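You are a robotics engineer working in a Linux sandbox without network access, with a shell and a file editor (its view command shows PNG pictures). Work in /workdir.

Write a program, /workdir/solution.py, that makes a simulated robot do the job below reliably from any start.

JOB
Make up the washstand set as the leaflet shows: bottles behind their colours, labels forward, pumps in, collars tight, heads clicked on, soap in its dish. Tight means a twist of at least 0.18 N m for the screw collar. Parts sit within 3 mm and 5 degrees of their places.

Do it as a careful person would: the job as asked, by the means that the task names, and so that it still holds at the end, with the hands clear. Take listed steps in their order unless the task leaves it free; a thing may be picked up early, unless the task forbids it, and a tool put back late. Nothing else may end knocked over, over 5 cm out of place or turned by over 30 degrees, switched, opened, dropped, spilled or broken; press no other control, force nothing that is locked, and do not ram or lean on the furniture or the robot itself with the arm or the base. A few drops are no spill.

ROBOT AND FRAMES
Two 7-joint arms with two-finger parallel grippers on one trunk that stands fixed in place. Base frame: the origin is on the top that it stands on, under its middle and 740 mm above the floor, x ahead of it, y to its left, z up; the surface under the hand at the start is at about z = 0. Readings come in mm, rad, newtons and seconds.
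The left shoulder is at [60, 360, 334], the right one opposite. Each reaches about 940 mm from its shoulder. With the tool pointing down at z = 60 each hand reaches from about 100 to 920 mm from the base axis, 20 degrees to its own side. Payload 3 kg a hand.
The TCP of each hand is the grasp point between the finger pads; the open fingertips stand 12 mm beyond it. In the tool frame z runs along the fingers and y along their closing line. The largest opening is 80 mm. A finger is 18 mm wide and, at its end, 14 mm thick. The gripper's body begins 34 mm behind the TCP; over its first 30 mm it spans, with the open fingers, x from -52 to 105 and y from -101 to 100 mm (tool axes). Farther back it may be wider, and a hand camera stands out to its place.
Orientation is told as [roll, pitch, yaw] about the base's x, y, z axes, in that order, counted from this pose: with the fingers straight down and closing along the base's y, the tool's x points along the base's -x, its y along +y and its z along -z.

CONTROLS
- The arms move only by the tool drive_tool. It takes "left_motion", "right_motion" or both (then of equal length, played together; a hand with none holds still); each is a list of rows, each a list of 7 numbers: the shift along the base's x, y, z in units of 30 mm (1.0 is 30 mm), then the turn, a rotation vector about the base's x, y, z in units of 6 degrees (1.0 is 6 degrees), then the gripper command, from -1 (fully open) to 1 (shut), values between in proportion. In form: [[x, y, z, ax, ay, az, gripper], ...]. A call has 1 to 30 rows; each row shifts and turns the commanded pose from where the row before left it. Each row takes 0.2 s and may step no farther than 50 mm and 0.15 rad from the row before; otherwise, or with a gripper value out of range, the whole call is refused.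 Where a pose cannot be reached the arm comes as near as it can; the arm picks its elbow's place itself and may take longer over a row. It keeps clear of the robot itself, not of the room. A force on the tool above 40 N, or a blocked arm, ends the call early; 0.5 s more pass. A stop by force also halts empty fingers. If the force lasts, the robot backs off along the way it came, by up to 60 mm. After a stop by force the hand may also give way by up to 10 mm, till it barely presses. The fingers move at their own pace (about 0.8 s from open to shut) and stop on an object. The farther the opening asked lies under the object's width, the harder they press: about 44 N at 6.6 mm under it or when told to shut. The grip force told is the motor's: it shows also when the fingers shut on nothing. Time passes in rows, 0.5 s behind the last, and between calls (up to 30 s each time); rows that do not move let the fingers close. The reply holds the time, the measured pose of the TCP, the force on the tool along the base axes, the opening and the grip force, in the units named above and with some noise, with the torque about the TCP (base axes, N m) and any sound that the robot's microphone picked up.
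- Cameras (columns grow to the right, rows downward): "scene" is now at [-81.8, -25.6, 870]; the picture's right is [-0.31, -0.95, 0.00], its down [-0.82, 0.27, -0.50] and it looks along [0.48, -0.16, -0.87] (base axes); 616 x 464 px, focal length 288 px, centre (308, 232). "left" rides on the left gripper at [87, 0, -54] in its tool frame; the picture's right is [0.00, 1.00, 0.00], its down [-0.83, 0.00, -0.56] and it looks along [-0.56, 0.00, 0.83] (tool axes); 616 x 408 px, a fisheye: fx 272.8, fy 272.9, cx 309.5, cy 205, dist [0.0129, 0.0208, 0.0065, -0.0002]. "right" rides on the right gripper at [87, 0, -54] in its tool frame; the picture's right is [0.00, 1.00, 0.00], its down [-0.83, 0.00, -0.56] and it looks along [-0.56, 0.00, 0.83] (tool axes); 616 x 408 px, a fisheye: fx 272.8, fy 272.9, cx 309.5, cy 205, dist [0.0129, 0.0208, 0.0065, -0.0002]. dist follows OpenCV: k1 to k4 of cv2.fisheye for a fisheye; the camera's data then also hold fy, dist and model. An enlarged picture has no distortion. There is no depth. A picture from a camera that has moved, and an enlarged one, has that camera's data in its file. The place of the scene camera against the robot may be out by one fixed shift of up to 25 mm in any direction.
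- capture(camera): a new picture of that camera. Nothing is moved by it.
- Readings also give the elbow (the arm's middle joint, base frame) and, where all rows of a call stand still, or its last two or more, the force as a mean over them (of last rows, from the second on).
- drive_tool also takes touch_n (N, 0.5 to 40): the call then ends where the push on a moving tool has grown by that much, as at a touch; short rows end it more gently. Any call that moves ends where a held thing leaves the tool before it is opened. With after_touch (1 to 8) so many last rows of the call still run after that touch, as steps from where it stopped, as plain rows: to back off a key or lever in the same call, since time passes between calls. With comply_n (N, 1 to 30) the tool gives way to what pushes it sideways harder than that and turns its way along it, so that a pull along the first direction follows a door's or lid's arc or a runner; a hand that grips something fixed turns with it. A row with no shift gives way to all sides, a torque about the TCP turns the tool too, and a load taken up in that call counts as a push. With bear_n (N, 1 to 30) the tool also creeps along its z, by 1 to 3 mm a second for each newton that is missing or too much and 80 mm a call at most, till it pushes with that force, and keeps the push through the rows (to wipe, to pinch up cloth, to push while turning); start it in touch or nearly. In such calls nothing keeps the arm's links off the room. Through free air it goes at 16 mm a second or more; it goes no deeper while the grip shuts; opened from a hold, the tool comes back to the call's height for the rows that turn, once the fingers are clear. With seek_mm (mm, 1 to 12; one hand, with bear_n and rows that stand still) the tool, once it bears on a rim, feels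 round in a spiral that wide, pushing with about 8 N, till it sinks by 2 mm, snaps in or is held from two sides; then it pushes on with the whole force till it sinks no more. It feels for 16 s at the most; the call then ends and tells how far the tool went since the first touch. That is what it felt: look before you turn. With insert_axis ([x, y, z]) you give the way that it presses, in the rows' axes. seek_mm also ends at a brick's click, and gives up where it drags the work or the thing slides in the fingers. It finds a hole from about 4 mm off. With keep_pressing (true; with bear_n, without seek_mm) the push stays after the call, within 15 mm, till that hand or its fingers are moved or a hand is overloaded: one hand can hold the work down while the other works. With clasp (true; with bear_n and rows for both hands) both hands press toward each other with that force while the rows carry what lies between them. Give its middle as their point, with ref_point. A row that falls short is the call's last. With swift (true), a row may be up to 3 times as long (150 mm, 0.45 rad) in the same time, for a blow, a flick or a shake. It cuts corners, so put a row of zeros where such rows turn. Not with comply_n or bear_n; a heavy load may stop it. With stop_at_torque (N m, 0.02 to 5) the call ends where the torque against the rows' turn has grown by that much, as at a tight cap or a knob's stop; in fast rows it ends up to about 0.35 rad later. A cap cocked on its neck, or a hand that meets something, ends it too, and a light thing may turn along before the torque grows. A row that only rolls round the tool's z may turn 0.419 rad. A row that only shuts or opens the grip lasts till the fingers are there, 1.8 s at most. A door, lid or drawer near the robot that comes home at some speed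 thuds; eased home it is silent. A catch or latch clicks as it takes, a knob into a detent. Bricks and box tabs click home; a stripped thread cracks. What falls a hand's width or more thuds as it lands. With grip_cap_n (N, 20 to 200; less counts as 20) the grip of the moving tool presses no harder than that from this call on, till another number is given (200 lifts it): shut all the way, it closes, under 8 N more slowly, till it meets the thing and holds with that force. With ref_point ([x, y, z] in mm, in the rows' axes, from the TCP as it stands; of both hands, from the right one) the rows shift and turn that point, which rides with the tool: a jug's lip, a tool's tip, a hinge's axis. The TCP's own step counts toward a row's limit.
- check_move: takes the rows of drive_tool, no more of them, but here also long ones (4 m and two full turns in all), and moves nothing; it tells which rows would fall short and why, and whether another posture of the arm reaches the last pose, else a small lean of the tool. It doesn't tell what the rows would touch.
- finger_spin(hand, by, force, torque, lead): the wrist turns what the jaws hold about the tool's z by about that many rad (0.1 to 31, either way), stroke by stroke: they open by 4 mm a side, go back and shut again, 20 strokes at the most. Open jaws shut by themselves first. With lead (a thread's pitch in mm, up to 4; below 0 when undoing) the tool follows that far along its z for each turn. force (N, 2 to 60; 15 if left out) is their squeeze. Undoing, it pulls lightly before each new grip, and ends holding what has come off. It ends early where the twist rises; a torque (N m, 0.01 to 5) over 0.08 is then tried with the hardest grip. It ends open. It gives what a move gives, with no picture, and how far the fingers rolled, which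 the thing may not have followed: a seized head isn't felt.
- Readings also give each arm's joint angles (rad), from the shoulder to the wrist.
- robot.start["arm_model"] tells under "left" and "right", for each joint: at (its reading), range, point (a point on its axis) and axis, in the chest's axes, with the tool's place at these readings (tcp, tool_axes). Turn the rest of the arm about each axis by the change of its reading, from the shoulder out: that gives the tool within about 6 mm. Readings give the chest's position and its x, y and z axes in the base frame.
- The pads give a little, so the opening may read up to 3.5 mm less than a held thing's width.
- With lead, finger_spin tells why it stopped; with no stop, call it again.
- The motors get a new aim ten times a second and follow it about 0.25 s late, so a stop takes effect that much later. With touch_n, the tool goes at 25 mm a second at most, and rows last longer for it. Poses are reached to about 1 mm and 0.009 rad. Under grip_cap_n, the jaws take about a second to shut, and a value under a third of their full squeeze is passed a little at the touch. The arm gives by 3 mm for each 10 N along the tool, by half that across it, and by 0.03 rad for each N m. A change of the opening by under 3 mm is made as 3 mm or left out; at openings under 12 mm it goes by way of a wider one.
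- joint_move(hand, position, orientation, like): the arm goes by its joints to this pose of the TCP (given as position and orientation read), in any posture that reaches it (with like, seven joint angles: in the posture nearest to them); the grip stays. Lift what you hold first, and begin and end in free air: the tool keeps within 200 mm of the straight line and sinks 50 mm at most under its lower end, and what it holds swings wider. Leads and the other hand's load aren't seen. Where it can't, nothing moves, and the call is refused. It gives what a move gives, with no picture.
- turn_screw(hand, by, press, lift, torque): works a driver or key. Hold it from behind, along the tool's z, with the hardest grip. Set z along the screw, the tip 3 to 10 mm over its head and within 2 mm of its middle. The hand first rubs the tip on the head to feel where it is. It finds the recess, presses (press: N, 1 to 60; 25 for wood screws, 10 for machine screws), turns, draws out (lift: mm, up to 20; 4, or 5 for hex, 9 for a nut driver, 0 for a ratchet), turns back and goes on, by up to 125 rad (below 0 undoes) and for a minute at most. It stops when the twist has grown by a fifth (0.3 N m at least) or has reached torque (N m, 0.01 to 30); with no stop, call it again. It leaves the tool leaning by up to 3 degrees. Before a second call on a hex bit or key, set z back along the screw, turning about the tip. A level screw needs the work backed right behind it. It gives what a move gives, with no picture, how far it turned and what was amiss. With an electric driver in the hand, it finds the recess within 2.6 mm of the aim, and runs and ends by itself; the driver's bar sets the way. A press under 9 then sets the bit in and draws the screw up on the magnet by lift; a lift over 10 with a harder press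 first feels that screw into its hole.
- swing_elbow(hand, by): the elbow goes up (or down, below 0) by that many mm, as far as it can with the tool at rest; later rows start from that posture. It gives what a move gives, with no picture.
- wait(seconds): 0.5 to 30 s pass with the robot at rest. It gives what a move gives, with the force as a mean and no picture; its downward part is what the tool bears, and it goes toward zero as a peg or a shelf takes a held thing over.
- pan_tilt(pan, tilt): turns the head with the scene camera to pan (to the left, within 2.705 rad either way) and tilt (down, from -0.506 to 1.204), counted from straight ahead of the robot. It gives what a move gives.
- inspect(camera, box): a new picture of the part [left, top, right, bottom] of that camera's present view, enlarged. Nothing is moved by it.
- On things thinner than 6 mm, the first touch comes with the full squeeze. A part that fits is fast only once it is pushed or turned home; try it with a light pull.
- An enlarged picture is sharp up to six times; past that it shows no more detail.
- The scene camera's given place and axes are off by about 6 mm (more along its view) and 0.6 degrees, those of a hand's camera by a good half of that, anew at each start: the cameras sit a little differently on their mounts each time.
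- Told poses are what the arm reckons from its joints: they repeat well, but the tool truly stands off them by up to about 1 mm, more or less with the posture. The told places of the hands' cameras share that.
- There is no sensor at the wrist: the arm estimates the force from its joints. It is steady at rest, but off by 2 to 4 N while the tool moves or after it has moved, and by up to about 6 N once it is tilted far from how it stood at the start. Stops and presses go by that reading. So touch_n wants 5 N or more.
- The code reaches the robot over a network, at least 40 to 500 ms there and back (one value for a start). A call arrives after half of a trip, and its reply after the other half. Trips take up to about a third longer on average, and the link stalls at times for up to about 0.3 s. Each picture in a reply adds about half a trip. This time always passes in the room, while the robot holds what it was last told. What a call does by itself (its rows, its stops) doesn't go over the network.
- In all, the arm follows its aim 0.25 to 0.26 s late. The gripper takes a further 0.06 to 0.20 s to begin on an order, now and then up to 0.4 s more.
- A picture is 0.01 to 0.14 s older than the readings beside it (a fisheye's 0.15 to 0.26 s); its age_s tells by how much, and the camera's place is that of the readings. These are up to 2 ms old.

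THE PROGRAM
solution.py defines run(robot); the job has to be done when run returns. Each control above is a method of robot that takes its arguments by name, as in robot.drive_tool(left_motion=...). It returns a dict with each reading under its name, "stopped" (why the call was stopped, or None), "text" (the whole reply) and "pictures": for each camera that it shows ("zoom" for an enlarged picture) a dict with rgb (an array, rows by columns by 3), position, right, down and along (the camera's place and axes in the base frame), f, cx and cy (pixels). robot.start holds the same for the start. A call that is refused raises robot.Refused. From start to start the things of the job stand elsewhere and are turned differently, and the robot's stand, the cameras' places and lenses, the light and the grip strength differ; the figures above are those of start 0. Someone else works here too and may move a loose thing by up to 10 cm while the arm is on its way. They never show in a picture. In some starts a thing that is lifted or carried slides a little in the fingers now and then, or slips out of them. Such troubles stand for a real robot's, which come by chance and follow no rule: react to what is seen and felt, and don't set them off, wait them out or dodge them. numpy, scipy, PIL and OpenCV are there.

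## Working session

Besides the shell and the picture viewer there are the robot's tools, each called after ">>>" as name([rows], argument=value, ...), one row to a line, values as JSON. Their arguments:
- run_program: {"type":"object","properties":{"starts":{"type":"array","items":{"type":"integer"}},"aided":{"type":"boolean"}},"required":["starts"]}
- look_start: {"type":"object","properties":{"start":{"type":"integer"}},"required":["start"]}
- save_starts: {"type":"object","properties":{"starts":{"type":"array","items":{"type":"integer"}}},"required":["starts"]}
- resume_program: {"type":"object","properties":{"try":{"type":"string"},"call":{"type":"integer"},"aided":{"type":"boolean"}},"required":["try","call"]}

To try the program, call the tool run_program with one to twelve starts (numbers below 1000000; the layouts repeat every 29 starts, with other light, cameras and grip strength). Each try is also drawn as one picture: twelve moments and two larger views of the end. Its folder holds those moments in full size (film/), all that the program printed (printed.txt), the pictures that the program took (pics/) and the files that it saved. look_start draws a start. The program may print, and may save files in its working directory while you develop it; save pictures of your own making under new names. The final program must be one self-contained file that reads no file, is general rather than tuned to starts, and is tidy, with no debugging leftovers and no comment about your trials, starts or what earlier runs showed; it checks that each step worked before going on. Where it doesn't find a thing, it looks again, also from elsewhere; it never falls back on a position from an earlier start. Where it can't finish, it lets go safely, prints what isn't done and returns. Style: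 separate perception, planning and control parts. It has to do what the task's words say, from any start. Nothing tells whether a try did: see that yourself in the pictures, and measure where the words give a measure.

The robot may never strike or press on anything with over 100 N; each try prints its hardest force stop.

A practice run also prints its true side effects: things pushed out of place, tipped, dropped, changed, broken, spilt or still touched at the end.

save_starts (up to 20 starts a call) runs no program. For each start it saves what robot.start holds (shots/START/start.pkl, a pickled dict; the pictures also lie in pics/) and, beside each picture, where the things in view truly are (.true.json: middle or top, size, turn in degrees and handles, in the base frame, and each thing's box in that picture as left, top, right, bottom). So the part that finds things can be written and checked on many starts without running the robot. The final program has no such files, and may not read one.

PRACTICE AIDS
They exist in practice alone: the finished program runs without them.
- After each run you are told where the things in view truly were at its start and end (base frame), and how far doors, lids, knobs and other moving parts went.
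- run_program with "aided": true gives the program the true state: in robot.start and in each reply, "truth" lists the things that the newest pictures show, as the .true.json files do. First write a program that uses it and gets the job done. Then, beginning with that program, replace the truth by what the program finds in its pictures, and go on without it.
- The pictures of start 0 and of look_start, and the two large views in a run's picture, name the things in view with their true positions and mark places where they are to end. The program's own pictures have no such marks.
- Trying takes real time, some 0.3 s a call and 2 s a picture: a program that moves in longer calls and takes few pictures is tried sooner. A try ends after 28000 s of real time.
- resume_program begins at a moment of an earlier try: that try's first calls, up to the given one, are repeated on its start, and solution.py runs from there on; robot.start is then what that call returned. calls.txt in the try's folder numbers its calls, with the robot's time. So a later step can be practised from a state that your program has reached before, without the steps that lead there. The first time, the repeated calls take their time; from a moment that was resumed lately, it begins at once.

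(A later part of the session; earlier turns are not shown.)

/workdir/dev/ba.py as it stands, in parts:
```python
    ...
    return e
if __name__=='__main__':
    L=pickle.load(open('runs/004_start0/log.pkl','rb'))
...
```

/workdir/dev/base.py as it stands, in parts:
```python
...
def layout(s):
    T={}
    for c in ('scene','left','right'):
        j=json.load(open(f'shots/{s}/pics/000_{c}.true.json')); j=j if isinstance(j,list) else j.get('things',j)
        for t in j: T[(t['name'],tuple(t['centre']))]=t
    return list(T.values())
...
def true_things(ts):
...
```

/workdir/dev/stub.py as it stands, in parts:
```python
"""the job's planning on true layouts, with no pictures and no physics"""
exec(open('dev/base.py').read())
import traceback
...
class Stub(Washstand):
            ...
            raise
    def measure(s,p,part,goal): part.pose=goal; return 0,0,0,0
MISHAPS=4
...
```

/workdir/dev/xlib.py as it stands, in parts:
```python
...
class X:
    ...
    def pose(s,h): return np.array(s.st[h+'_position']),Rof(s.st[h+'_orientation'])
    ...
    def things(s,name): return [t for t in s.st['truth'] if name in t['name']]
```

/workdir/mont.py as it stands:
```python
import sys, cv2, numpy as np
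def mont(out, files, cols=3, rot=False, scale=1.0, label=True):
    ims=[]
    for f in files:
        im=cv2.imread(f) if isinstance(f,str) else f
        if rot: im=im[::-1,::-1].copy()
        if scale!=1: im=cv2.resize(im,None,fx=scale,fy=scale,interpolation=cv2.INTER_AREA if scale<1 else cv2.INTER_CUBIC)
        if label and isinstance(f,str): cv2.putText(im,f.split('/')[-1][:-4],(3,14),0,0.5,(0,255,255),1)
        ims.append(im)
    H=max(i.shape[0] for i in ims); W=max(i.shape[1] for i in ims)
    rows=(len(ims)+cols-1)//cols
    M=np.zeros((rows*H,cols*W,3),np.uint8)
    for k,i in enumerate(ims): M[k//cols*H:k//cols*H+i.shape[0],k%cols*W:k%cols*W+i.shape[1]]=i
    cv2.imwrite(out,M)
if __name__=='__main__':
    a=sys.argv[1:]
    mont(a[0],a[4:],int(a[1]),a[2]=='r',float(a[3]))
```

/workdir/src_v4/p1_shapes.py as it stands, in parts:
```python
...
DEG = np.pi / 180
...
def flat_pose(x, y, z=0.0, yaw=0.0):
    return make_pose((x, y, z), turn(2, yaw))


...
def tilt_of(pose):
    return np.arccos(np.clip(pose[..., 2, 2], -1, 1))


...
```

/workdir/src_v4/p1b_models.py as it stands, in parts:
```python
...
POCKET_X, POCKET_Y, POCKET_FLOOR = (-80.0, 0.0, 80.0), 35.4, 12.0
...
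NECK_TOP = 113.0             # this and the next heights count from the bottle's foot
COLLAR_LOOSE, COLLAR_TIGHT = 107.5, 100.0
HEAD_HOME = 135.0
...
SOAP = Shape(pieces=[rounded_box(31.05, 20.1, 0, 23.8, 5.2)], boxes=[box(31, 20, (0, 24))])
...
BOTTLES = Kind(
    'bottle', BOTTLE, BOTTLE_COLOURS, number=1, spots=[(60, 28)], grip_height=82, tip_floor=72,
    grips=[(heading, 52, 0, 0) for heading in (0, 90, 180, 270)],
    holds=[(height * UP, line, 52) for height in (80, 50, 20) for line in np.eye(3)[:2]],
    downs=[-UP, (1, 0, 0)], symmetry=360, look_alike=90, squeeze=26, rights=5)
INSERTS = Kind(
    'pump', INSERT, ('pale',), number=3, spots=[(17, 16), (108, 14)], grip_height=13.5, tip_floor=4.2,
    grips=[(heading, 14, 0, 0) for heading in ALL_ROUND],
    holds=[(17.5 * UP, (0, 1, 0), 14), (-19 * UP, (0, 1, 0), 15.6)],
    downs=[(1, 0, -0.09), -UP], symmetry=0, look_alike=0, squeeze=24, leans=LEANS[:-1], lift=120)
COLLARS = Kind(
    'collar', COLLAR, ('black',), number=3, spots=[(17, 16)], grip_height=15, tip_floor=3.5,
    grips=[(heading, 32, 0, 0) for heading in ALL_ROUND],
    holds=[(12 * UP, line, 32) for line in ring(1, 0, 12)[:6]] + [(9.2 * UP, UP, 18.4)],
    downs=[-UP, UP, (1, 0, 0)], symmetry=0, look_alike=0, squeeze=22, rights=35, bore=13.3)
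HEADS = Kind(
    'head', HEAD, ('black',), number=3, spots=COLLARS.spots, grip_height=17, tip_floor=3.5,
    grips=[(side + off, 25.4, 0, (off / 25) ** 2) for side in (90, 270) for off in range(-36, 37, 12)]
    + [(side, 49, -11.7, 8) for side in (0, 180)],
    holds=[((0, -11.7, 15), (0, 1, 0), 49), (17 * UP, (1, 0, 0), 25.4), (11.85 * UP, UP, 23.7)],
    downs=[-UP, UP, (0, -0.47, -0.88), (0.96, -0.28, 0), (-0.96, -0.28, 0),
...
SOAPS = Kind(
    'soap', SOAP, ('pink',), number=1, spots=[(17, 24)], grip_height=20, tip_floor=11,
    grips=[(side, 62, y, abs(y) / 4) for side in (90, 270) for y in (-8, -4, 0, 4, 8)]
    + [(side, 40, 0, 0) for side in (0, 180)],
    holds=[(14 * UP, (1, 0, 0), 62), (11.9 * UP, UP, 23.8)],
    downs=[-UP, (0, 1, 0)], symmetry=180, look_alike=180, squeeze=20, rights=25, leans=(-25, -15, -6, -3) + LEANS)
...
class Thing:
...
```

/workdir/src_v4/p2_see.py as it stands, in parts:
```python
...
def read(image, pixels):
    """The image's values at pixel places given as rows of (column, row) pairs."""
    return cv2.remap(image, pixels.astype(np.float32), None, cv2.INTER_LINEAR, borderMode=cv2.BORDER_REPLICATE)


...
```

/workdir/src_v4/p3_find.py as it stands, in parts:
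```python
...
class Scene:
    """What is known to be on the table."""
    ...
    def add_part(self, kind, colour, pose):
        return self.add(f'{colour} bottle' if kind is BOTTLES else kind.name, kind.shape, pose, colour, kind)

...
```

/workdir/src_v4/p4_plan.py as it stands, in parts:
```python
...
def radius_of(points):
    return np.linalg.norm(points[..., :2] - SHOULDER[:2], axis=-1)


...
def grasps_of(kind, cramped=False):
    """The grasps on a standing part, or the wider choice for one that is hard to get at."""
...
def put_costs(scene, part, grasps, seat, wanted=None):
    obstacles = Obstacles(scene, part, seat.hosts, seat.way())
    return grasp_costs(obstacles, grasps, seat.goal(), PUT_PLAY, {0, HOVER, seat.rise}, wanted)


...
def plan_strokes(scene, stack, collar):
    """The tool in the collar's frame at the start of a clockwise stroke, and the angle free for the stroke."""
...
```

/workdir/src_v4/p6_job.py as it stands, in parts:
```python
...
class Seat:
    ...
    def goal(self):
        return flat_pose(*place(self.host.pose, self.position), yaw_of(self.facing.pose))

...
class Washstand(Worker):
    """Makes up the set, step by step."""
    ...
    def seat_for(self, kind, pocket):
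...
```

>>> run_program(starts=[20,21,22,23,24,25,26,27,28,97])

```text
start 20: the program ran to its end; ended at 1082 s after 627 calls; force stops 0; side effects: none; picture: runs/035_start20/film.png
truly, at the start (base frame, mm): cement caddy middle [422.0, -189.0, 18.0], turned -46.0 degrees; yellow pump bottle middle [227.0, 54.0, 57.0], turned -86.0 degrees; pump insert middle [652.0, -240.0, 89.0], turned -51.0 degrees; green pump bottle middle [135.0, -150.0, 57.0], turned -48.0 degrees; pump insert middle [690.0, -287.0, 89.0], turned -51.0 degrees; purple pump bottle middle [319.0, -6.0, 57.0], turned -60.0 degrees; pump insert middle [728.0, -333.0, 89.0], turned -51.0 degrees; pink soap cake middle [212.0, -181.0, 12.0], turned -114.0 degrees; screw collar middle [360.0, -461.0, 9.0], turned -65.0 degrees; pump head middle [524.0, -359.0, 20.0], turned 162.0 degrees; screw collar middle [448.0, -531.0, 9.0], turned -56.0 degrees; pump head middle [583.0, -378.0, 20.0], turned 162.0 degrees; screw collar middle [474.0, -581.0, 9.0], turned -45.0 degrees; pump head middle [642.0, -397.0, 20.0], turned 162.0 degrees; washstand set leaflet middle [523.0, 19.0, 133.0], turned -46.0 degrees; peg board middle [580.0, -389.0, 8.0], turned -18.0 degrees
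truly, at the end (base frame, mm): cement caddy middle [422.0, -189.0, 18.0], turned -46.0 degrees; yellow pump bottle middle [391.0, -107.0, 69.0], turned -46.0 degrees; pump insert middle [447.0, -164.0, 89.0], turned 90.0 degrees; green pump bottle middle [447.0, -164.0, 69.0], turned -47.0 degrees; pump insert middle [390.0, -107.0, 89.0], turned 172.0 degrees; purple pump bottle middle [504.0, -221.0, 69.0], turned -46.0 degrees; pump insert middle [504.0, -221.0, 89.0], turned 140.0 degrees; pink soap cake middle [390.0, -220.0, 24.0], turned 135.0 degrees; screw collar middle [391.0, -107.0, 121.0], turned -2.0 degrees; pump head middle [439.0, -172.0, 159.0], turned -46.0 degrees; screw collar middle [447.0, -164.0, 121.0], turned -143.0 degrees; pump head middle [496.0, -230.0, 159.0], turned -46.0 degrees; screw collar middle [504.0, -221.0, 121.0], turned -60.0 degrees; pump head middle [382.0, -115.0, 159.0], turned -46.0 degrees; washstand set leaflet middle [523.0, 19.0, 133.0], turned -46.0 degrees; peg board middle [580.0, -389.0, 8.0], turned -18.0 degrees
Mishap: the soap is not where it was.
The washstand set is made up.

start 21: the program ran to its end; ended at 3993 s after 2385 calls; force stops 1, the hardest at 44 N; side effects: none; picture: runs/035_start21/film.png
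truly, at the start (base frame, mm): cement caddy middle [215.0, -171.0, 18.0], turned -3.0 degrees; yellow pump bottle middle [350.0, 126.0, 57.0], turned -76.0 degrees; pump insert middle [400.0, -450.0, 89.0], turned -90.0 degrees; green pump bottle middle [144.0, -30.0, 57.0], turned -108.0 degrees; pump insert middle [400.0, -510.0, 89.0], turned -90.0 degrees; purple pump bottle middle [247.0, -25.0, 57.0], turned 44.0 degrees; pink soap cake middle [172.0, -310.0, 12.0], turned 88.0 degrees; screw collar middle [177.0, -420.0, 9.0], turned -93.0 degrees; pump head middle [303.0, -389.0, 20.0], turned 85.0 degrees; screw collar middle [119.0, -483.0, 9.0], turned -78.0 degrees; pump head middle [298.0, -451.0, 20.0], turned 85.0 degrees; screw collar middle [228.0, -583.0, 9.0], turned 17.0 degrees; pump head middle [292.0, -513.0, 20.0], turned 85.0 degrees; washstand set leaflet middle [582.0, -216.0, 133.0], turned -83.0 degrees
truly, at the end (base frame, mm): cement caddy middle [215.0, -171.0, 18.0], turned -3.0 degrees; yellow pump bottle middle [137.0, -131.0, 69.0], turned -5.0 degrees; pump insert middle [217.0, -137.0, 89.0], turned -95.0 degrees; green pump bottle middle [216.0, -137.0, 69.0], turned -3.0 degrees; pump insert middle [298.0, -141.0, 89.0], turned 93.0 degrees; purple pump bottle middle [298.0, -140.0, 69.0], turned -4.0 degrees; pump insert middle [138.0, -131.0, 89.0], turned 25.0 degrees; pink soap cake middle [280.0, 72.0, 12.0], turned -30.0 degrees; screw collar middle [298.0, -140.0, 121.0], turned -170.0 degrees; pump head middle [297.0, -153.0, 159.0], turned -3.0 degrees; screw collar middle [216.0, -137.0, 121.0], turned -170.0 degrees; pump head middle [217.0, -149.0, 159.0], turned -2.0 degrees; screw collar middle [137.0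, -131.0, 121.0], turned -33.0 degrees; pump head middle [137.0, -143.0, 159.0], turned -3.0 degrees; washstand set leaflet middle [582.0, -216.0, 133.0], turned -83.0 degrees
Mishap: the hand did not get down to the soap.
Mishap: the soap cannot be brought to its place.
Mishap: the soap cannot be brought to its place.
Mishap: the soap cannot be brought to its place.
Mishap: the move was stopped: stopped in row 5 (right hand): the held thing left the tool; the commanded pose is now the measured one.
Mishap: the move was stopped: stopped in row 4 (right hand): the held thing left the tool; the commanded pose is now the measured one.
Mishap: the move was stopped: stopped in row 4 (right hand): the held thing left the tool; the commanded pose is now the measured one.
Mishap: the soap cannot be brought to its place.
Mishap: the soap cannot be brought to its place.
Mishap: the soap cannot be brought to its place.
Mishap: the soap cannot be brought to its place.
Mishap: the soap cannot be brought to its place.
Mishap: the soap cannot be brought to its place.
Mishap: the soap cannot be brought to its place.
Mishap: the soap cannot be brought to its place.
Mishap: the soap cannot be brought to its place.
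Not done: soap

start 22: the program ran to its end; ended at 1014 s after 576 calls; force stops 0; side effects: none; picture: runs/035_start22/film.png
truly, at the start (base frame, mm): cement caddy middle [378.0, -158.0, 18.0], turned 40.0 degrees; yellow pump bottle middle [227.0, 52.0, 57.0], turned 141.0 degrees; pump insert middle [575.0, -247.0, 89.0], turned -52.0 degrees; green pump bottle middle [125.0, -21.0, 57.0], turned -111.0 degrees; pump insert middle [612.0, -295.0, 89.0], turned -52.0 degrees; purple pump bottle middle [163.0, -101.0, 57.0], turned -57.0 degrees; pump insert middle [649.0, -342.0, 89.0], turned -52.0 degrees; pink soap cake middle [308.0, -432.0, 12.0], turned 137.0 degrees; screw collar middle [433.0, -405.0, 9.0], turned -91.0 degrees; pump head middle [480.0, -305.0, 20.0], turned 123.0 degrees; screw collar middle [615.0, -456.0, 9.0], turned -14.0 degrees; pump head middle [514.0, -357.0, 20.0], turned 123.0 degrees; screw collar middle [494.0, -591.0, 9.0], turned 38.0 degrees; pump head middle [548.0, -408.0, 20.0], turned 123.0 degrees; washstand set leaflet middle [504.0, 110.0, 133.0], turned -38.0 degrees; peg board middle [504.0, -363.0, 8.0], turned -57.0 degrees
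truly, at the end (base frame, mm): cement caddy middle [378.0, -158.0, 18.0], turned 40.0 degrees; yellow pump bottle middle [294.0, -182.0, 69.0], turned 40.0 degrees; pump insert middle [419.0, -79.0, 89.0], turned -34.0 degrees; green pump bottle middle [356.0, -131.0, 69.0], turned 40.0 degrees; pump insert middle [356.0, -131.0, 89.0], turned 173.0 degrees; purple pump bottle middle [419.0, -80.0, 69.0], turned 40.0 degrees; pump insert middle [294.0, -182.0, 89.0], turned 36.0 degrees; pink soap cake middle [407.0, -192.0, 24.0], turned 40.0 degrees; screw collar middle [419.0, -80.0, 121.0], turned 56.0 degrees; pump head middle [301.0, -191.0, 159.0], turned 40.0 degrees; screw collar middle [294.0, -182.0, 121.0], turned 162.0 degrees; pump head middle [426.0, -88.0, 159.0], turned 40.0 degrees; screw collar middle [356.0, -131.0, 121.0], turned 108.0 degrees; pump head middle [363.0, -140.0, 159.0], turned 40.0 degrees; peg board middle [504.0, -363.0, 8.0], turned -57.0 degrees; pump stand middle [612.0, -295.0, 62.0], turned -52.0 degrees
The washstand set is made up.

start 23: the program ran to its end; ended at 1801 s after 1077 calls; force stops 1, the hardest at 45 N; side effects: none; picture: runs/035_start23/film.png
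truly, at the start (base frame, mm): cement caddy middle [285.0, -212.0, 18.0], turned -35.0 degrees; yellow pump bottle middle [347.0, 118.0, 57.0], turned -141.0 degrees; pump insert middle [408.0, -430.0, 89.0], turned -67.0 degrees; green pump bottle middle [244.0, 9.0, 57.0], turned -101.0 degrees; pump insert middle [431.0, -485.0, 89.0], turned -67.0 degrees; purple pump bottle middle [403.0, 21.0, 57.0], turned -73.0 degrees; pump insert middle [455.0, -541.0, 89.0], turned -67.0 degrees; pink soap cake middle [95.0, 6.0, 12.0], turned -61.0 degrees; screw collar middle [221.0, -455.0, 9.0], turned -102.0 degrees; pump head middle [312.0, -448.0, 20.0], turned 90.0 degrees; screw collar middle [150.0, -522.0, 9.0], turned -81.0 degrees; pump head middle [312.0, -510.0, 20.0], turned 90.0 degrees; screw collar middle [205.0, -551.0, 9.0], turned -111.0 degrees; pump head middle [312.0, -572.0, 20.0], turned 90.0 degrees; washstand set leaflet middle [591.0, -108.0, 133.0], turned -97.0 degrees; peg board middle [300.0, -510.0, 8.0], turned -90.0 degrees
truly, at the end (base frame, mm): cement caddy middle [285.0, -212.0, 18.0], turned -35.0 degrees; yellow pump bottle middle [240.0, -138.0, 69.0], turned -36.0 degrees; pump insert middle [305.0, -184.0, 89.0], turned -113.0 degrees; green pump bottle middle [305.0, -184.0, 69.0], turned -35.0 degrees; pump insert middle [372.0, -230.0, 89.0], turned 2.0 degrees; purple pump bottle middle [371.0, -230.0, 69.0], turned -36.0 degrees; pump insert middle [240.0, -138.0, 89.0], turned 10.0 degrees; pink soap cake middle [95.0, 6.0, 12.0], turned -61.0 degrees; screw collar middle [371.0, -230.0, 121.0], turned 78.0 degrees; pump head middle [298.0, -193.0, 159.0], turned -35.0 degrees; screw collar middle [305.0, -184.0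, 121.0], turned 89.0 degrees; pump head middle [320.0, -290.0, 27.0], turned 72.0 degrees; screw collar middle [240.0, -138.0, 121.0], turned 168.0 degrees; pump head middle [233.0, -148.0, 159.0], turned -36.0 degrees; washstand set leaflet middle [591.0, -108.0, 133.0], turned -97.0 degrees; pump stand middle [498.0, -416.0, 62.0], turned -29.0 degrees
Mishap: the arm fell short.
Mishap: the arm fell short.
Mishap: the head is not where it was.
Mishap: the head does not sit well in its place.
Mishap: a part cannot be gripped where it is.
Mishap: a part cannot be gripped where it is.
Mishap: a part cannot be gripped where it is.
Mishap: a part cannot be gripped where it is.
Mishap: a part cannot be gripped where it is.
Mishap: a part cannot be gripped where it is.
Mishap: a part cannot be gripped where it is.
Mishap: a part cannot be gripped where it is.
Mishap: a part cannot be gripped where it is.
Mishap: a part cannot be gripped where it is.
Mishap: a part cannot be gripped where it is.
Mishap: no black head was found.
Not done: head (purple), soap

start 24: the program ran to its end; ended at 1175 s after 696 calls; force stops 0; side effects: none; picture: runs/035_start24/film.png
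truly, at the start (base frame, mm): cement caddy middle [317.0, -140.0, 18.0], turned -86.0 degrees; yellow pump bottle middle [293.0, 151.0, 57.0], turned 133.0 degrees; pump insert middle [550.0, -227.0, 89.0], turned -34.0 degrees; green pump bottle middle [69.0, 146.0, 57.0], turned -30.0 degrees; pump insert middle [599.0, -261.0, 89.0], turned -34.0 degrees; purple pump bottle middle [201.0, 79.0, 57.0], turned 3.0 degrees; pump insert middle [649.0, -294.0, 89.0], turned -34.0 degrees; pink soap cake middle [22.0, -127.0, 12.0], turned 172.0 degrees; screw collar middle [275.0, -402.0, 9.0], turned -22.0 degrees; pump head middle [436.0, -300.0, 20.0], turned 147.0 degrees; screw collar middle [428.0, -470.0, 9.0], turned -46.0 degrees; pump head middle [483.0, -335.0, 20.0], turned -95.0 degrees; screw collar middle [584.0, -439.0, 9.0], turned -12.0 degrees; pump head middle [540.0, -367.0, 20.0], turned 147.0 degrees; washstand set leaflet middle [585.0, 36.0, 133.0], turned -41.0 degrees; peg board middle [482.0, -344.0, 8.0], turned -33.0 degrees
truly, at the end (base frame, mm): cement caddy middle [317.0, -140.0, 18.0], turned -86.0 degrees; yellow pump bottle middle [346.0, -57.0, 69.0], turned -87.0 degrees; pump insert middle [346.0, -58.0, 89.0], turned -107.0 degrees; green pump bottle middle [353.0, -137.0, 69.0], turned -86.0 degrees; pump insert middle [354.0, -137.0, 89.0], turned -170.0 degrees; purple pump bottle middle [357.0, -217.0, 69.0], turned -87.0 degrees; pump insert middle [358.0, -217.0, 89.0], turned -81.0 degrees; pink soap cake middle [273.0, -143.0, 24.0], turned -86.0 degrees; screw collar middle [346.0, -57.0, 121.0], turned 135.0 degrees; pump head middle [334.0, -58.0, 159.0], turned -86.0 degrees; screw collar middle [357.0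, -217.0, 121.0], turned -52.0 degrees; pump head middle [342.0, -138.0, 159.0], turned -86.0 degrees; screw collar middle [353.0, -137.0, 121.0], turned -150.0 degrees; pump head middle [346.0, -217.0, 159.0], turned -87.0 degrees; peg board middle [482.0, -344.0, 8.0], turned -33.0 degrees; pump stand middle [599.0, -261.0, 62.0], turned -34.0 degrees
Mishap: the soap sits badly in the fingers.
The washstand set is made up.

start 25: the program ran to its end; ended at 1311 s after 717 calls; force stops 0; side effects: none; picture: runs/035_start25/film.png
truly, at the start (base frame, mm): cement caddy middle [388.0, -273.0, 18.0], turned -149.0 degrees; yellow pump bottle middle [195.0, 10.0, 57.0], turned -32.0 degrees; pump insert middle [607.0, -310.0, 89.0], turned -47.0 degrees; green pump bottle middle [133.0, -105.0, 57.0], turned 23.0 degrees; pump insert middle [648.0, -354.0, 89.0], turned -47.0 degrees; purple pump bottle middle [348.0, -59.0, 57.0], turned -26.0 degrees; pump insert middle [689.0, -398.0, 89.0], turned -47.0 degrees; pink soap cake middle [323.0, 124.0, 12.0], turned -154.0 degrees; screw collar middle [436.0, -452.0, 9.0], turned -42.0 degrees; pump head middle [514.0, -351.0, 20.0], turned 135.0 degrees; screw collar middle [507.0, -460.0, 9.0], turned -28.0 degrees; pump head middle [558.0, -395.0, 20.0], turned 135.0 degrees; screw collar middle [490.0, -538.0, 9.0], turned -11.0 degrees; pump head middle [602.0, -438.0, 20.0], turned 135.0 degrees; washstand set leaflet middle [616.0, -69.0, 133.0], turned -42.0 degrees; peg board middle [550.0, -403.0, 8.0], turned -45.0 degrees
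truly, at the end (base frame, mm): cement caddy middle [388.0, -274.0, 18.0], turned -149.0 degrees; yellow pump bottle middle [475.0, -262.0, 69.0], turned -149.0 degrees; pump insert middle [405.0, -303.0, 89.0], turned -144.0 degrees; green pump bottle middle [405.0, -303.0, 69.0], turned -149.0 degrees; pump insert middle [475.0, -262.0, 89.0], turned 146.0 degrees; purple pump bottle middle [338.0, -345.0, 69.0], turned -149.0 degrees; pump insert middle [338.0, -344.0, 89.0], turned -1.0 degrees; pink soap cake middle [365.0, -236.0, 24.0], turned 32.0 degrees; screw collar middle [475.0, -262.0, 121.0], turned -42.0 degrees; pump head middle [469.0, -252.0, 159.0], turned -150.0 degrees; screw collar middle [338.0, -345.0, 121.0], turned 154.0 degrees; pump head middle [399.0, -293.0, 159.0], turned -149.0 degrees; screw collar middle [405.0, -303.0, 121.0], turned 67.0 degrees; pump head middle [333.0, -334.0, 159.0], turned -151.0 degrees; washstand set leaflet middle [616.0, -69.0, 133.0], turned -42.0 degrees; peg board middle [550.0, -403.0, 8.0], turned -45.0 degrees
Mishap: the arm was stopped: stopped (right hand): the held thing left the tool; the commanded pose is now the measured one.
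Mishap: the move was stopped: stopped in row 5 (right hand): the held thing left the tool; the commanded pose is now the measured one.
The washstand set is made up.

start 26: the program ran to its end; ended at 847 s after 549 calls; force stops 0; side effects: none; picture: runs/035_start26/film.png
truly, at the start (base frame, mm): cement caddy middle [250.0, -216.0, 18.0], turned 126.0 degrees; yellow pump bottle middle [355.0, 150.0, 57.0], turned -36.0 degrees; pump insert middle [473.0, -485.0, 89.0], turned -106.0 degrees; green pump bottle middle [177.0, 111.0, 57.0], turned -130.0 degrees; pump insert middle [456.0, -543.0, 89.0], turned -106.0 degrees; purple pump bottle middle [357.0, 14.0, 57.0], turned -49.0 degrees; pump insert middle [440.0, -601.0, 89.0], turned -106.0 degrees; pink soap cake middle [161.0, 18.0, 12.0], turned -113.0 degrees; screw collar middle [196.0, -427.0, 9.0], turned -85.0 degrees; pump head middle [333.0, -438.0, 20.0], turned 98.0 degrees; screw collar middle [125.0, -494.0, 9.0], turned -45.0 degrees; pump head middle [342.0, -499.0, 20.0], turned 98.0 degrees; screw collar middle [229.0, -532.0, 9.0], turned -93.0 degrees; pump head middle [331.0, -553.0, 20.0], turned 96.0 degrees; pump stand middle [456.0, -543.0, 62.0], turned -106.0 degrees; peg board middle [330.0, -501.0, 8.0], turned -82.0 degrees
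truly, at the end (base frame, mm): cement caddy middle [250.0, -216.0, 18.0], turned 126.0 degrees; yellow pump bottle middle [269.0, -302.0, 69.0], turned 126.0 degrees; pump insert middle [270.0, -301.0, 90.0], turned -112.0 degrees; green pump bottle middle [222.0, -236.0, 69.0], turned 125.0 degrees; pump insert middle [174.0, -170.0, 90.0], turned -22.0 degrees; purple pump bottle middle [175.0, -171.0, 69.0], turned 126.0 degrees; pump insert middle [222.0, -235.0, 90.0], turned -23.0 degrees; pink soap cake middle [161.0, 18.0, 12.0], turned -113.0 degrees; screw collar middle [196.0, -427.0, 9.0], turned -85.0 degrees; pump head middle [333.0, -438.0, 20.0], turned 98.0 degrees; screw collar middle [125.0, -494.0, 9.0], turned -45.0 degrees; pump head middle [342.0, -499.0, 20.0], turned 98.0 degrees; screw collar middle [222.0, -234.0, 133.0], turned -9.0 degrees; pump head middle [331.0, -553.0, 20.0], turned 96.0 degrees
Mishap: there is no room to turn the collar.
Mishap: there is no room to turn the collar.
Mishap: there is no room to turn the collar.
Mishap: there is no room to turn the collar.
Mishap: there is no room to turn the collar.
Mishap: there is no room to turn the collar.
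Mishap: there is no room to turn the collar.
Mishap: there is no room to turn the collar.
Mishap: there is no room to turn the collar.
Mishap: there is no room to turn the collar.
Mishap: there is no room to turn the collar.
Mishap: there is no room to turn the collar.
Mishap: there is no room to turn the collar.
Mishap: there is no room to turn the collar.
Mishap: there is no room to turn the collar.
Mishap: there is no room to turn the collar.
Not done: collar (yellow), head (yellow), collar (green), head (green), collar (purple), head (purple), soap

start 27: the program ran to its end; ended at 1152 s after 689 calls; force stops 0; side effects: none; picture: runs/035_start27/film.png
truly, at the start (base frame, mm): cement caddy middle [268.0, -219.0, 18.0], turned -116.0 degrees; yellow pump bottle middle [353.0, 114.0, 57.0], turned -59.0 degrees; pump insert middle [422.0, -484.0, 89.0], turned -61.0 degrees; green pump bottle middle [260.0, 138.0, 57.0], turned -127.0 degrees; pump insert middle [451.0, -537.0, 89.0], turned -61.0 degrees; purple pump bottle middle [292.0, -22.0, 57.0], turned -73.0 degrees; pump insert middle [480.0, -589.0, 89.0], turned -61.0 degrees; pink soap cake middle [164.0, 36.0, 12.0], turned 176.0 degrees; screw collar middle [219.0, -421.0, 9.0], turned -90.0 degrees; pump head middle [316.0, -437.0, 20.0], turned 93.0 degrees; screw collar middle [160.0, -507.0, 9.0], turned -95.0 degrees; pump head middle [319.0, -498.0, 20.0], turned 93.0 degrees; screw collar middle [236.0, -544.0, 9.0], turned -77.0 degrees; pump head middle [323.0, -560.0, 20.0], turned 93.0 degrees; washstand set leaflet middle [555.0, -104.0, 133.0], turned -84.0 degrees; pump stand middle [451.0, -537.0, 62.0], turned -61.0 degrees
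truly, at the end (base frame, mm): cement caddy middle [269.0, -219.0, 18.0], turned -116.0 degrees; yellow pump bottle middle [336.0, -163.0, 69.0], turned -117.0 degrees; pump insert middle [336.0, -164.0, 89.0], turned 9.0 degrees; green pump bottle middle [300.0, -235.0, 69.0], turned -114.0 degrees; pump insert middle [301.0, -235.0, 89.0], turned 36.0 degrees; purple pump bottle middle [265.0, -307.0, 69.0], turned -117.0 degrees; pump insert middle [265.0, -306.0, 89.0], turned 2.0 degrees; pink soap cake middle [230.0, -199.0, 24.0], turned -116.0 degrees; screw collar middle [336.0, -163.0, 121.0], turned 172.0 degrees; pump head middle [325.0, -158.0, 159.0], turned -116.0 degrees; screw collar middle [300.0, -235.0, 121.0], turned 123.0 degrees; pump head middle [290.0, -229.0, 159.0], turned -117.0 degrees; screw collar middle [265.0, -307.0, 121.0], turned 123.0 degrees; pump head middle [255.0, -301.0, 159.0], turned -116.0 degrees; washstand set leaflet middle [555.0, -104.0, 133.0], turned -84.0 degrees; peg board middle [307.0, -499.0, 8.0], turned -87.0 degrees
The washstand set is made up.

start 28: the program ran to its end; ended at 1128 s after 628 calls; force stops 0; side effects: none; picture: runs/035_start28/film.png
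truly, at the start (base frame, mm): cement caddy middle [383.0, -297.0, 18.0], turned 59.0 degrees; yellow pump bottle middle [233.0, 135.0, 57.0], turned 147.0 degrees; pump insert middle [640.0, -299.0, 89.0], turned -43.0 degrees; green pump bottle middle [144.0, -174.0, 57.0], turned -57.0 degrees; pump insert middle [684.0, -340.0, 89.0], turned -43.0 degrees; purple pump bottle middle [279.0, 9.0, 57.0], turned -149.0 degrees; pump insert middle [727.0, -381.0, 89.0], turned -43.0 degrees; pink soap cake middle [291.0, -148.0, 12.0], turned 29.0 degrees; screw collar middle [479.0, -424.0, 9.0], turned -76.0 degrees; pump head middle [534.0, -371.0, 20.0], turned 149.0 degrees; screw collar middle [492.0, -525.0, 9.0], turned -177.0 degrees; pump head middle [587.0, -403.0, 20.0], turned 149.0 degrees; screw collar middle [402.0, -561.0, 9.0], turned -75.0 degrees; pump head middle [642.0, -453.0, 20.0], turned -119.0 degrees; washstand set leaflet middle [532.0, 92.0, 133.0], turned -49.0 degrees; peg board middle [581.0, -413.0, 8.0], turned -31.0 degrees
truly, at the end (base frame, mm): cement caddy middle [383.0, -297.0, 18.0], turned 59.0 degrees; yellow pump bottle middle [311.0, -347.0, 69.0], turned 58.0 degrees; pump insert middle [353.0, -280.0, 89.0], turned -46.0 degrees; green pump bottle middle [353.0, -279.0, 69.0], turned 58.0 degrees; pump insert middle [312.0, -347.0, 89.0], turned 13.0 degrees; purple pump bottle middle [394.0, -211.0, 69.0], turned 57.0 degrees; pump insert middle [394.0, -211.0, 89.0], turned -146.0 degrees; pink soap cake middle [421.0, -319.0, 24.0], turned -121.0 degrees; screw collar middle [311.0, -347.0, 121.0], turned 43.0 degrees; pump head middle [322.0, -353.0, 159.0], turned 59.0 degrees; screw collar middle [353.0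, -279.0, 121.0], turned -120.0 degrees; pump head middle [363.0, -286.0, 159.0], turned 58.0 degrees; screw collar middle [394.0, -211.0, 121.0], turned 14.0 degrees; pump head middle [404.0, -217.0, 159.0], turned 56.0 degrees; peg board middle [581.0, -413.0, 8.0], turned -31.0 degrees; pump stand middle [684.0, -340.0, 62.0], turned -43.0 degrees
The washstand set is made up.

start 97: the program ran to its end; ended at 1008 s after 587 calls; force stops 0; side effects: none; picture: runs/035_start97/film.png
truly, at the start (base frame, mm): cement caddy middle [416.0, -190.0, 18.0], turned 118.0 degrees; yellow pump bottle middle [225.0, 85.0, 57.0], turned -67.0 degrees; pump insert middle [623.0, -310.0, 89.0], turned -37.0 degrees; green pump bottle middle [118.0, -81.0, 57.0], turned -42.0 degrees; pump insert middle [671.0, -347.0, 89.0], turned -37.0 degrees; purple pump bottle middle [237.0, -108.0, 57.0], turned -58.0 degrees; pump insert middle [719.0, -383.0, 89.0], turned -37.0 degrees; pink soap cake middle [299.0, -308.0, 12.0], turned 86.0 degrees; screw collar middle [295.0, -435.0, 9.0], turned -83.0 degrees; pump head middle [525.0, -365.0, 20.0], turned 140.0 degrees; screw collar middle [486.0, -523.0, 9.0], turned -66.0 degrees; pump head middle [573.0, -405.0, 20.0], turned 140.0 degrees; screw collar middle [440.0, -578.0, 9.0], turned -27.0 degrees; pump head middle [637.0, -453.0, 20.0], turned 143.0 degrees; washstand set leaflet middle [502.0, 90.0, 133.0], turned -48.0 degrees; peg board middle [566.0, -414.0, 8.0], turned -40.0 degrees
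truly, at the end (base frame, mm): cement caddy middle [417.0, -190.0, 18.0], turned 118.0 degrees; yellow pump bottle middle [424.0, -277.0, 69.0], turned 118.0 degrees; pump insert middle [424.0, -277.0, 89.0], turned 6.0 degrees; green pump bottle middle [386.0, -207.0, 69.0], turned 118.0 degrees; pump insert middle [348.0, -136.0, 89.0], turned 108.0 degrees; purple pump bottle middle [348.0, -136.0, 69.0], turned 117.0 degrees; pump insert middle [386.0, -207.0, 89.0], turned 139.0 degrees; pink soap cake middle [457.0, -167.0, 24.0], turned -62.0 degrees; screw collar middle [424.0, -277.0, 121.0], turned 133.0 degrees; pump head middle [434.0, -271.0, 159.0], turned 118.0 degrees; screw collar middle [386.0, -207.0, 121.0], turned 59.0 degrees; pump head middle [358.0, -131.0, 159.0], turned 118.0 degrees; screw collar middle [348.0, -136.0, 121.0], turned 1.0 degrees; pump head middle [396.0, -201.0, 159.0], turned 118.0 degrees; pump stand middle [671.0, -346.0, 62.0], turned -37.0 degrees; peg board middle [566.0, -414.0, 8.0], turned -40.0 degrees
The washstand set is made up.
```

>>> save_starts(starts=[20,21,22,23,24,25,26,27,28])

```text
shots/20: start.pkl, pics/000_scene.true.json, pics/000_right.true.json, pics/000_left.true.json
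shots/21: start.pkl, pics/000_scene.true.json, pics/000_right.true.json, pics/000_left.true.json
shots/22: start.pkl, pics/000_scene.true.json, pics/000_right.true.json, pics/000_left.true.json
shots/23: start.pkl, pics/000_scene.true.json, pics/000_right.true.json, pics/000_left.true.json
shots/24: start.pkl, pics/000_scene.true.json, pics/000_right.true.json, pics/000_left.true.json
shots/25: start.pkl, pics/000_scene.true.json, pics/000_right.true.json, pics/000_left.true.json
shots/26: start.pkl, pics/000_scene.true.json, pics/000_right.true.json, pics/000_left.true.json
shots/27: start.pkl, pics/000_scene.true.json, pics/000_right.true.json, pics/000_left.true.json
shots/28: start.pkl, pics/000_scene.true.json, pics/000_right.true.json, pics/000_left.true.json
```

View /workdir/runs/035_start21/film.png

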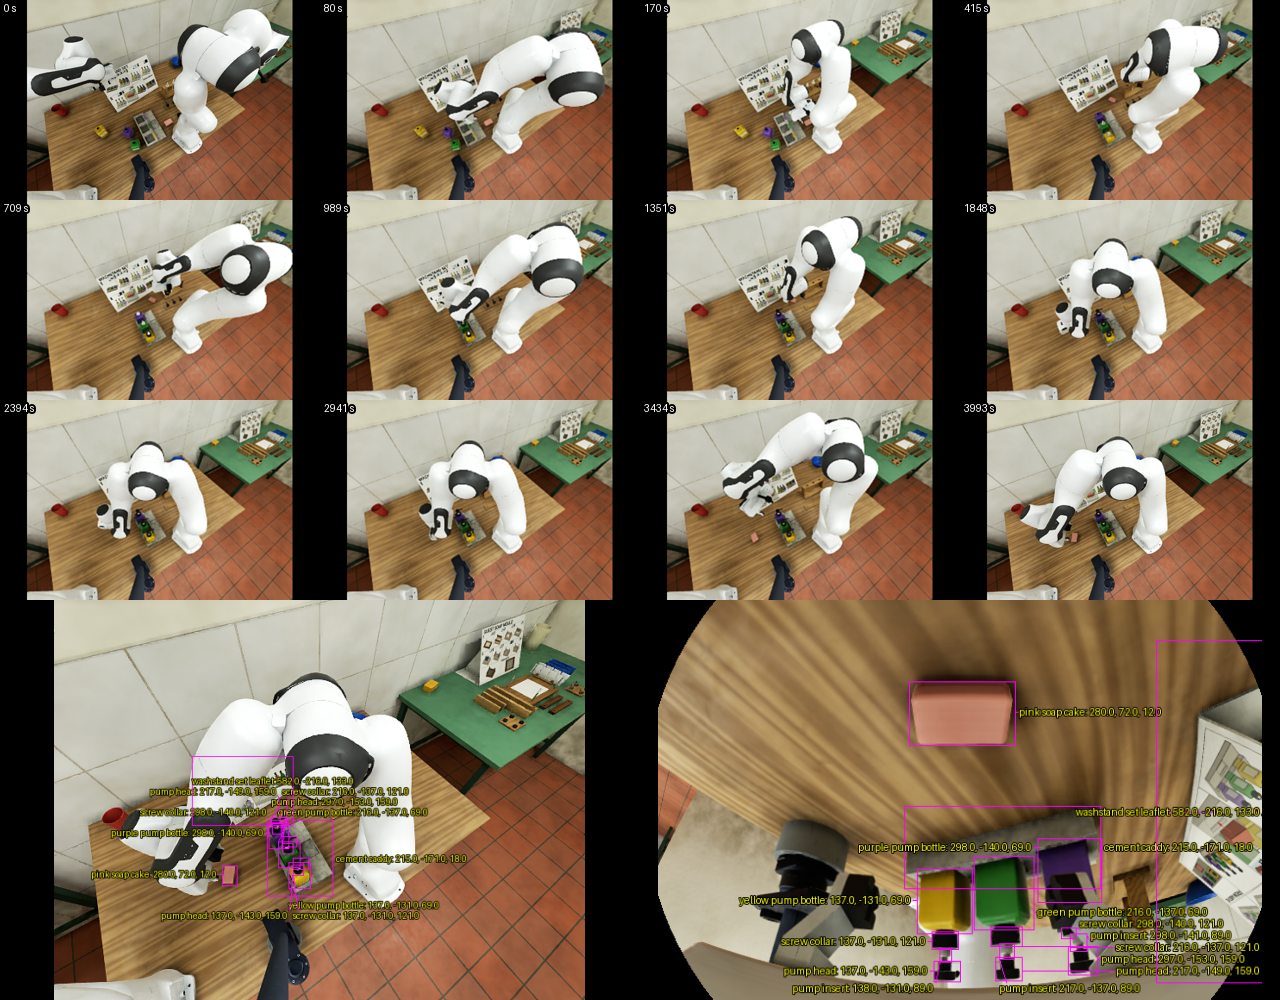

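View /workdir/runs/035_start23/film.png

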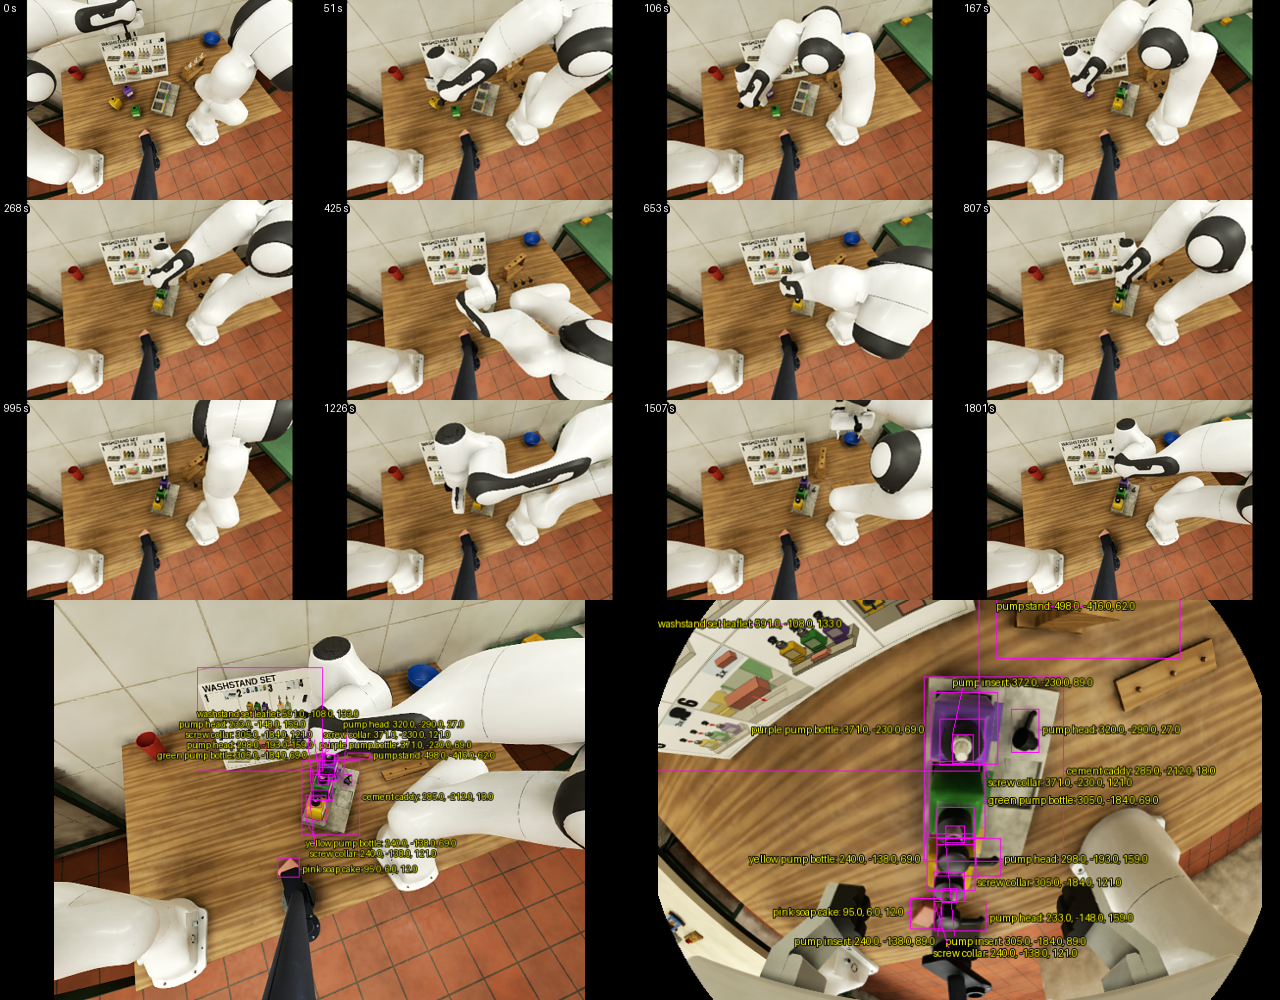

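View /workdir/runs/035_start26/film.png

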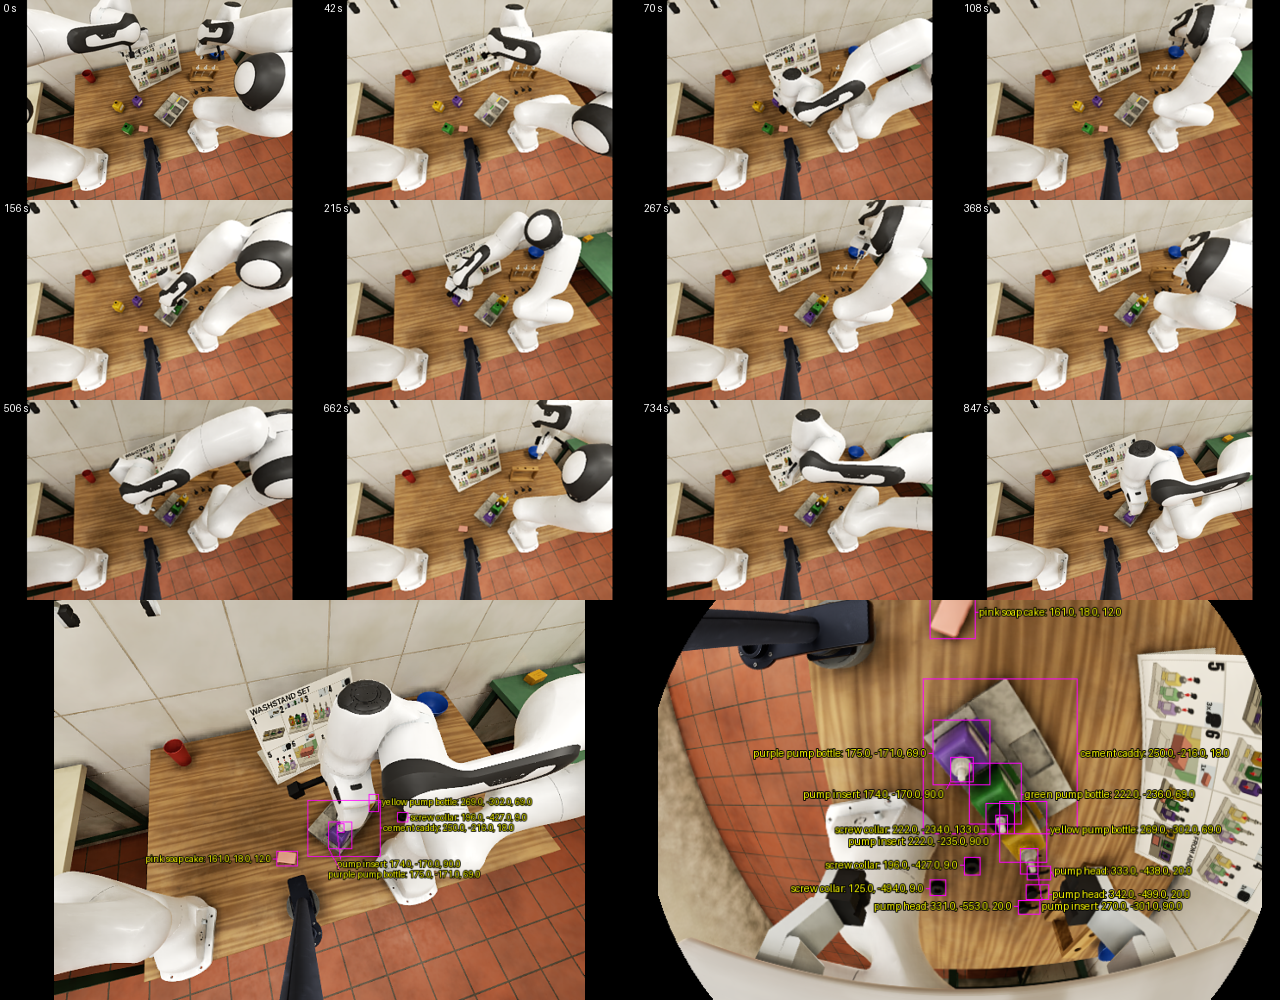

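```bash
cd /workdir; sed -i 's/    def measure(s,p,part,goal): /    def measure(s,p,part,goal,**k): /' dev/stub.py; cat > tmp/g1.py <<'EOF'
exec(open('dev/base.py').read())
def built(k,level=4):
    sc=Scene(); sc.things=[t for t in true_things(layout(k)) if not t.kind]; sc.foot=sc.things[-2]; cad=next(t for t in sc.things if t.name=='caddy'); st=[]
    for x in POCKET_X:
        st.append([sc.add_part(kind,'x',cad.pose@flat_pose(x,POCKET_Y,POCKET_FLOOR+h)) for kind,h in ((BOTTLES,0),(INSERTS,NECK_TOP),(COLLARS,COLLAR_TIGHT),(HEADS,HEAD_HOME))[:level]])
    return sc,cad,st
if __name__=='__main__':
  for k in range(29):
    sc,cad,st=built(k); w=Washstand.__new__(Washstand); w.caddy=cad; w.stacks={'dish':[]}; seat=w.seat_for(SOAPS,'dish'); soap=Thing('soap',SOAP,flat_pose(0,0),'pink',SOAPS); g=grasps_of(SOAPS)
    c=put_costs(sc,soap,g,seat)+g.costs; out=f'{k} dish r{radius_of(seat.goal()[:3,3]):.0f} soap {c.min():.1f} n{np.isfinite(c).sum()} |'
    sc,cad,st=built(k,3)
    for s in st:
        try: gr,a=plan_strokes(sc,s,s[2]); out+=f' r{radius_of(s[2].middle):.0f}:{a/DEG:.0f}/l{180-tilt_of(gr)/DEG:.0f}'
        except Trouble: out+=f' r{radius_of(s[2].middle):.0f}:NONE'
    if min(radius_of(seat.goal()[:3,3]),*[radius_of(s[2].middle) for s in st])<265 or c.min()>9: print(out,flush=True)
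EOF
python3 tmp/g1.py; grep -n "stopped\|snap" runs/035_start23/calls.txt | grep -v "force on the tool changed\|torque grew" | cut -c1-220 | head -12; head -3 runs/035_start23/calls.txt | cut -c1-200
```

```text
3 dish r331 soap 6.6 n50 | r320:120/l0 r264:60/l20 r224:45/l41
12 dish r327 soap 6.3 n36 | r216:45/l41 r264:60/l20 r325:120/l0
13 dish r358 soap 10.3 n4 | r265:60/l27 r281:120/l0 r317:120/l0
15 dish r248 soap 9.4 n32 | r210:45/l54 r276:90/l20 r348:120/l0
21 dish r210 soap inf n0 | r241:45/l27 r274:60/l20 r323:120/l0
23 dish r228 soap 13.2 n2 | r286:120/l0 r302:120/l0 r337:120/l0
26 dish r283 soap 6.4 n50 | r216:60/l34 r203:NONE r220:90/l34
27 dish r232 soap 10.4 n33 | r338:120/l0 r271:90/l20 r212:45/l54
28 dish r364 soap 6.3 n50 | r252:45/l20 r304:120/l0 r366:120/l0
1 4.0 s drive_tool
2 5.5 s drive_tool
3 8.4 s joint_move
```

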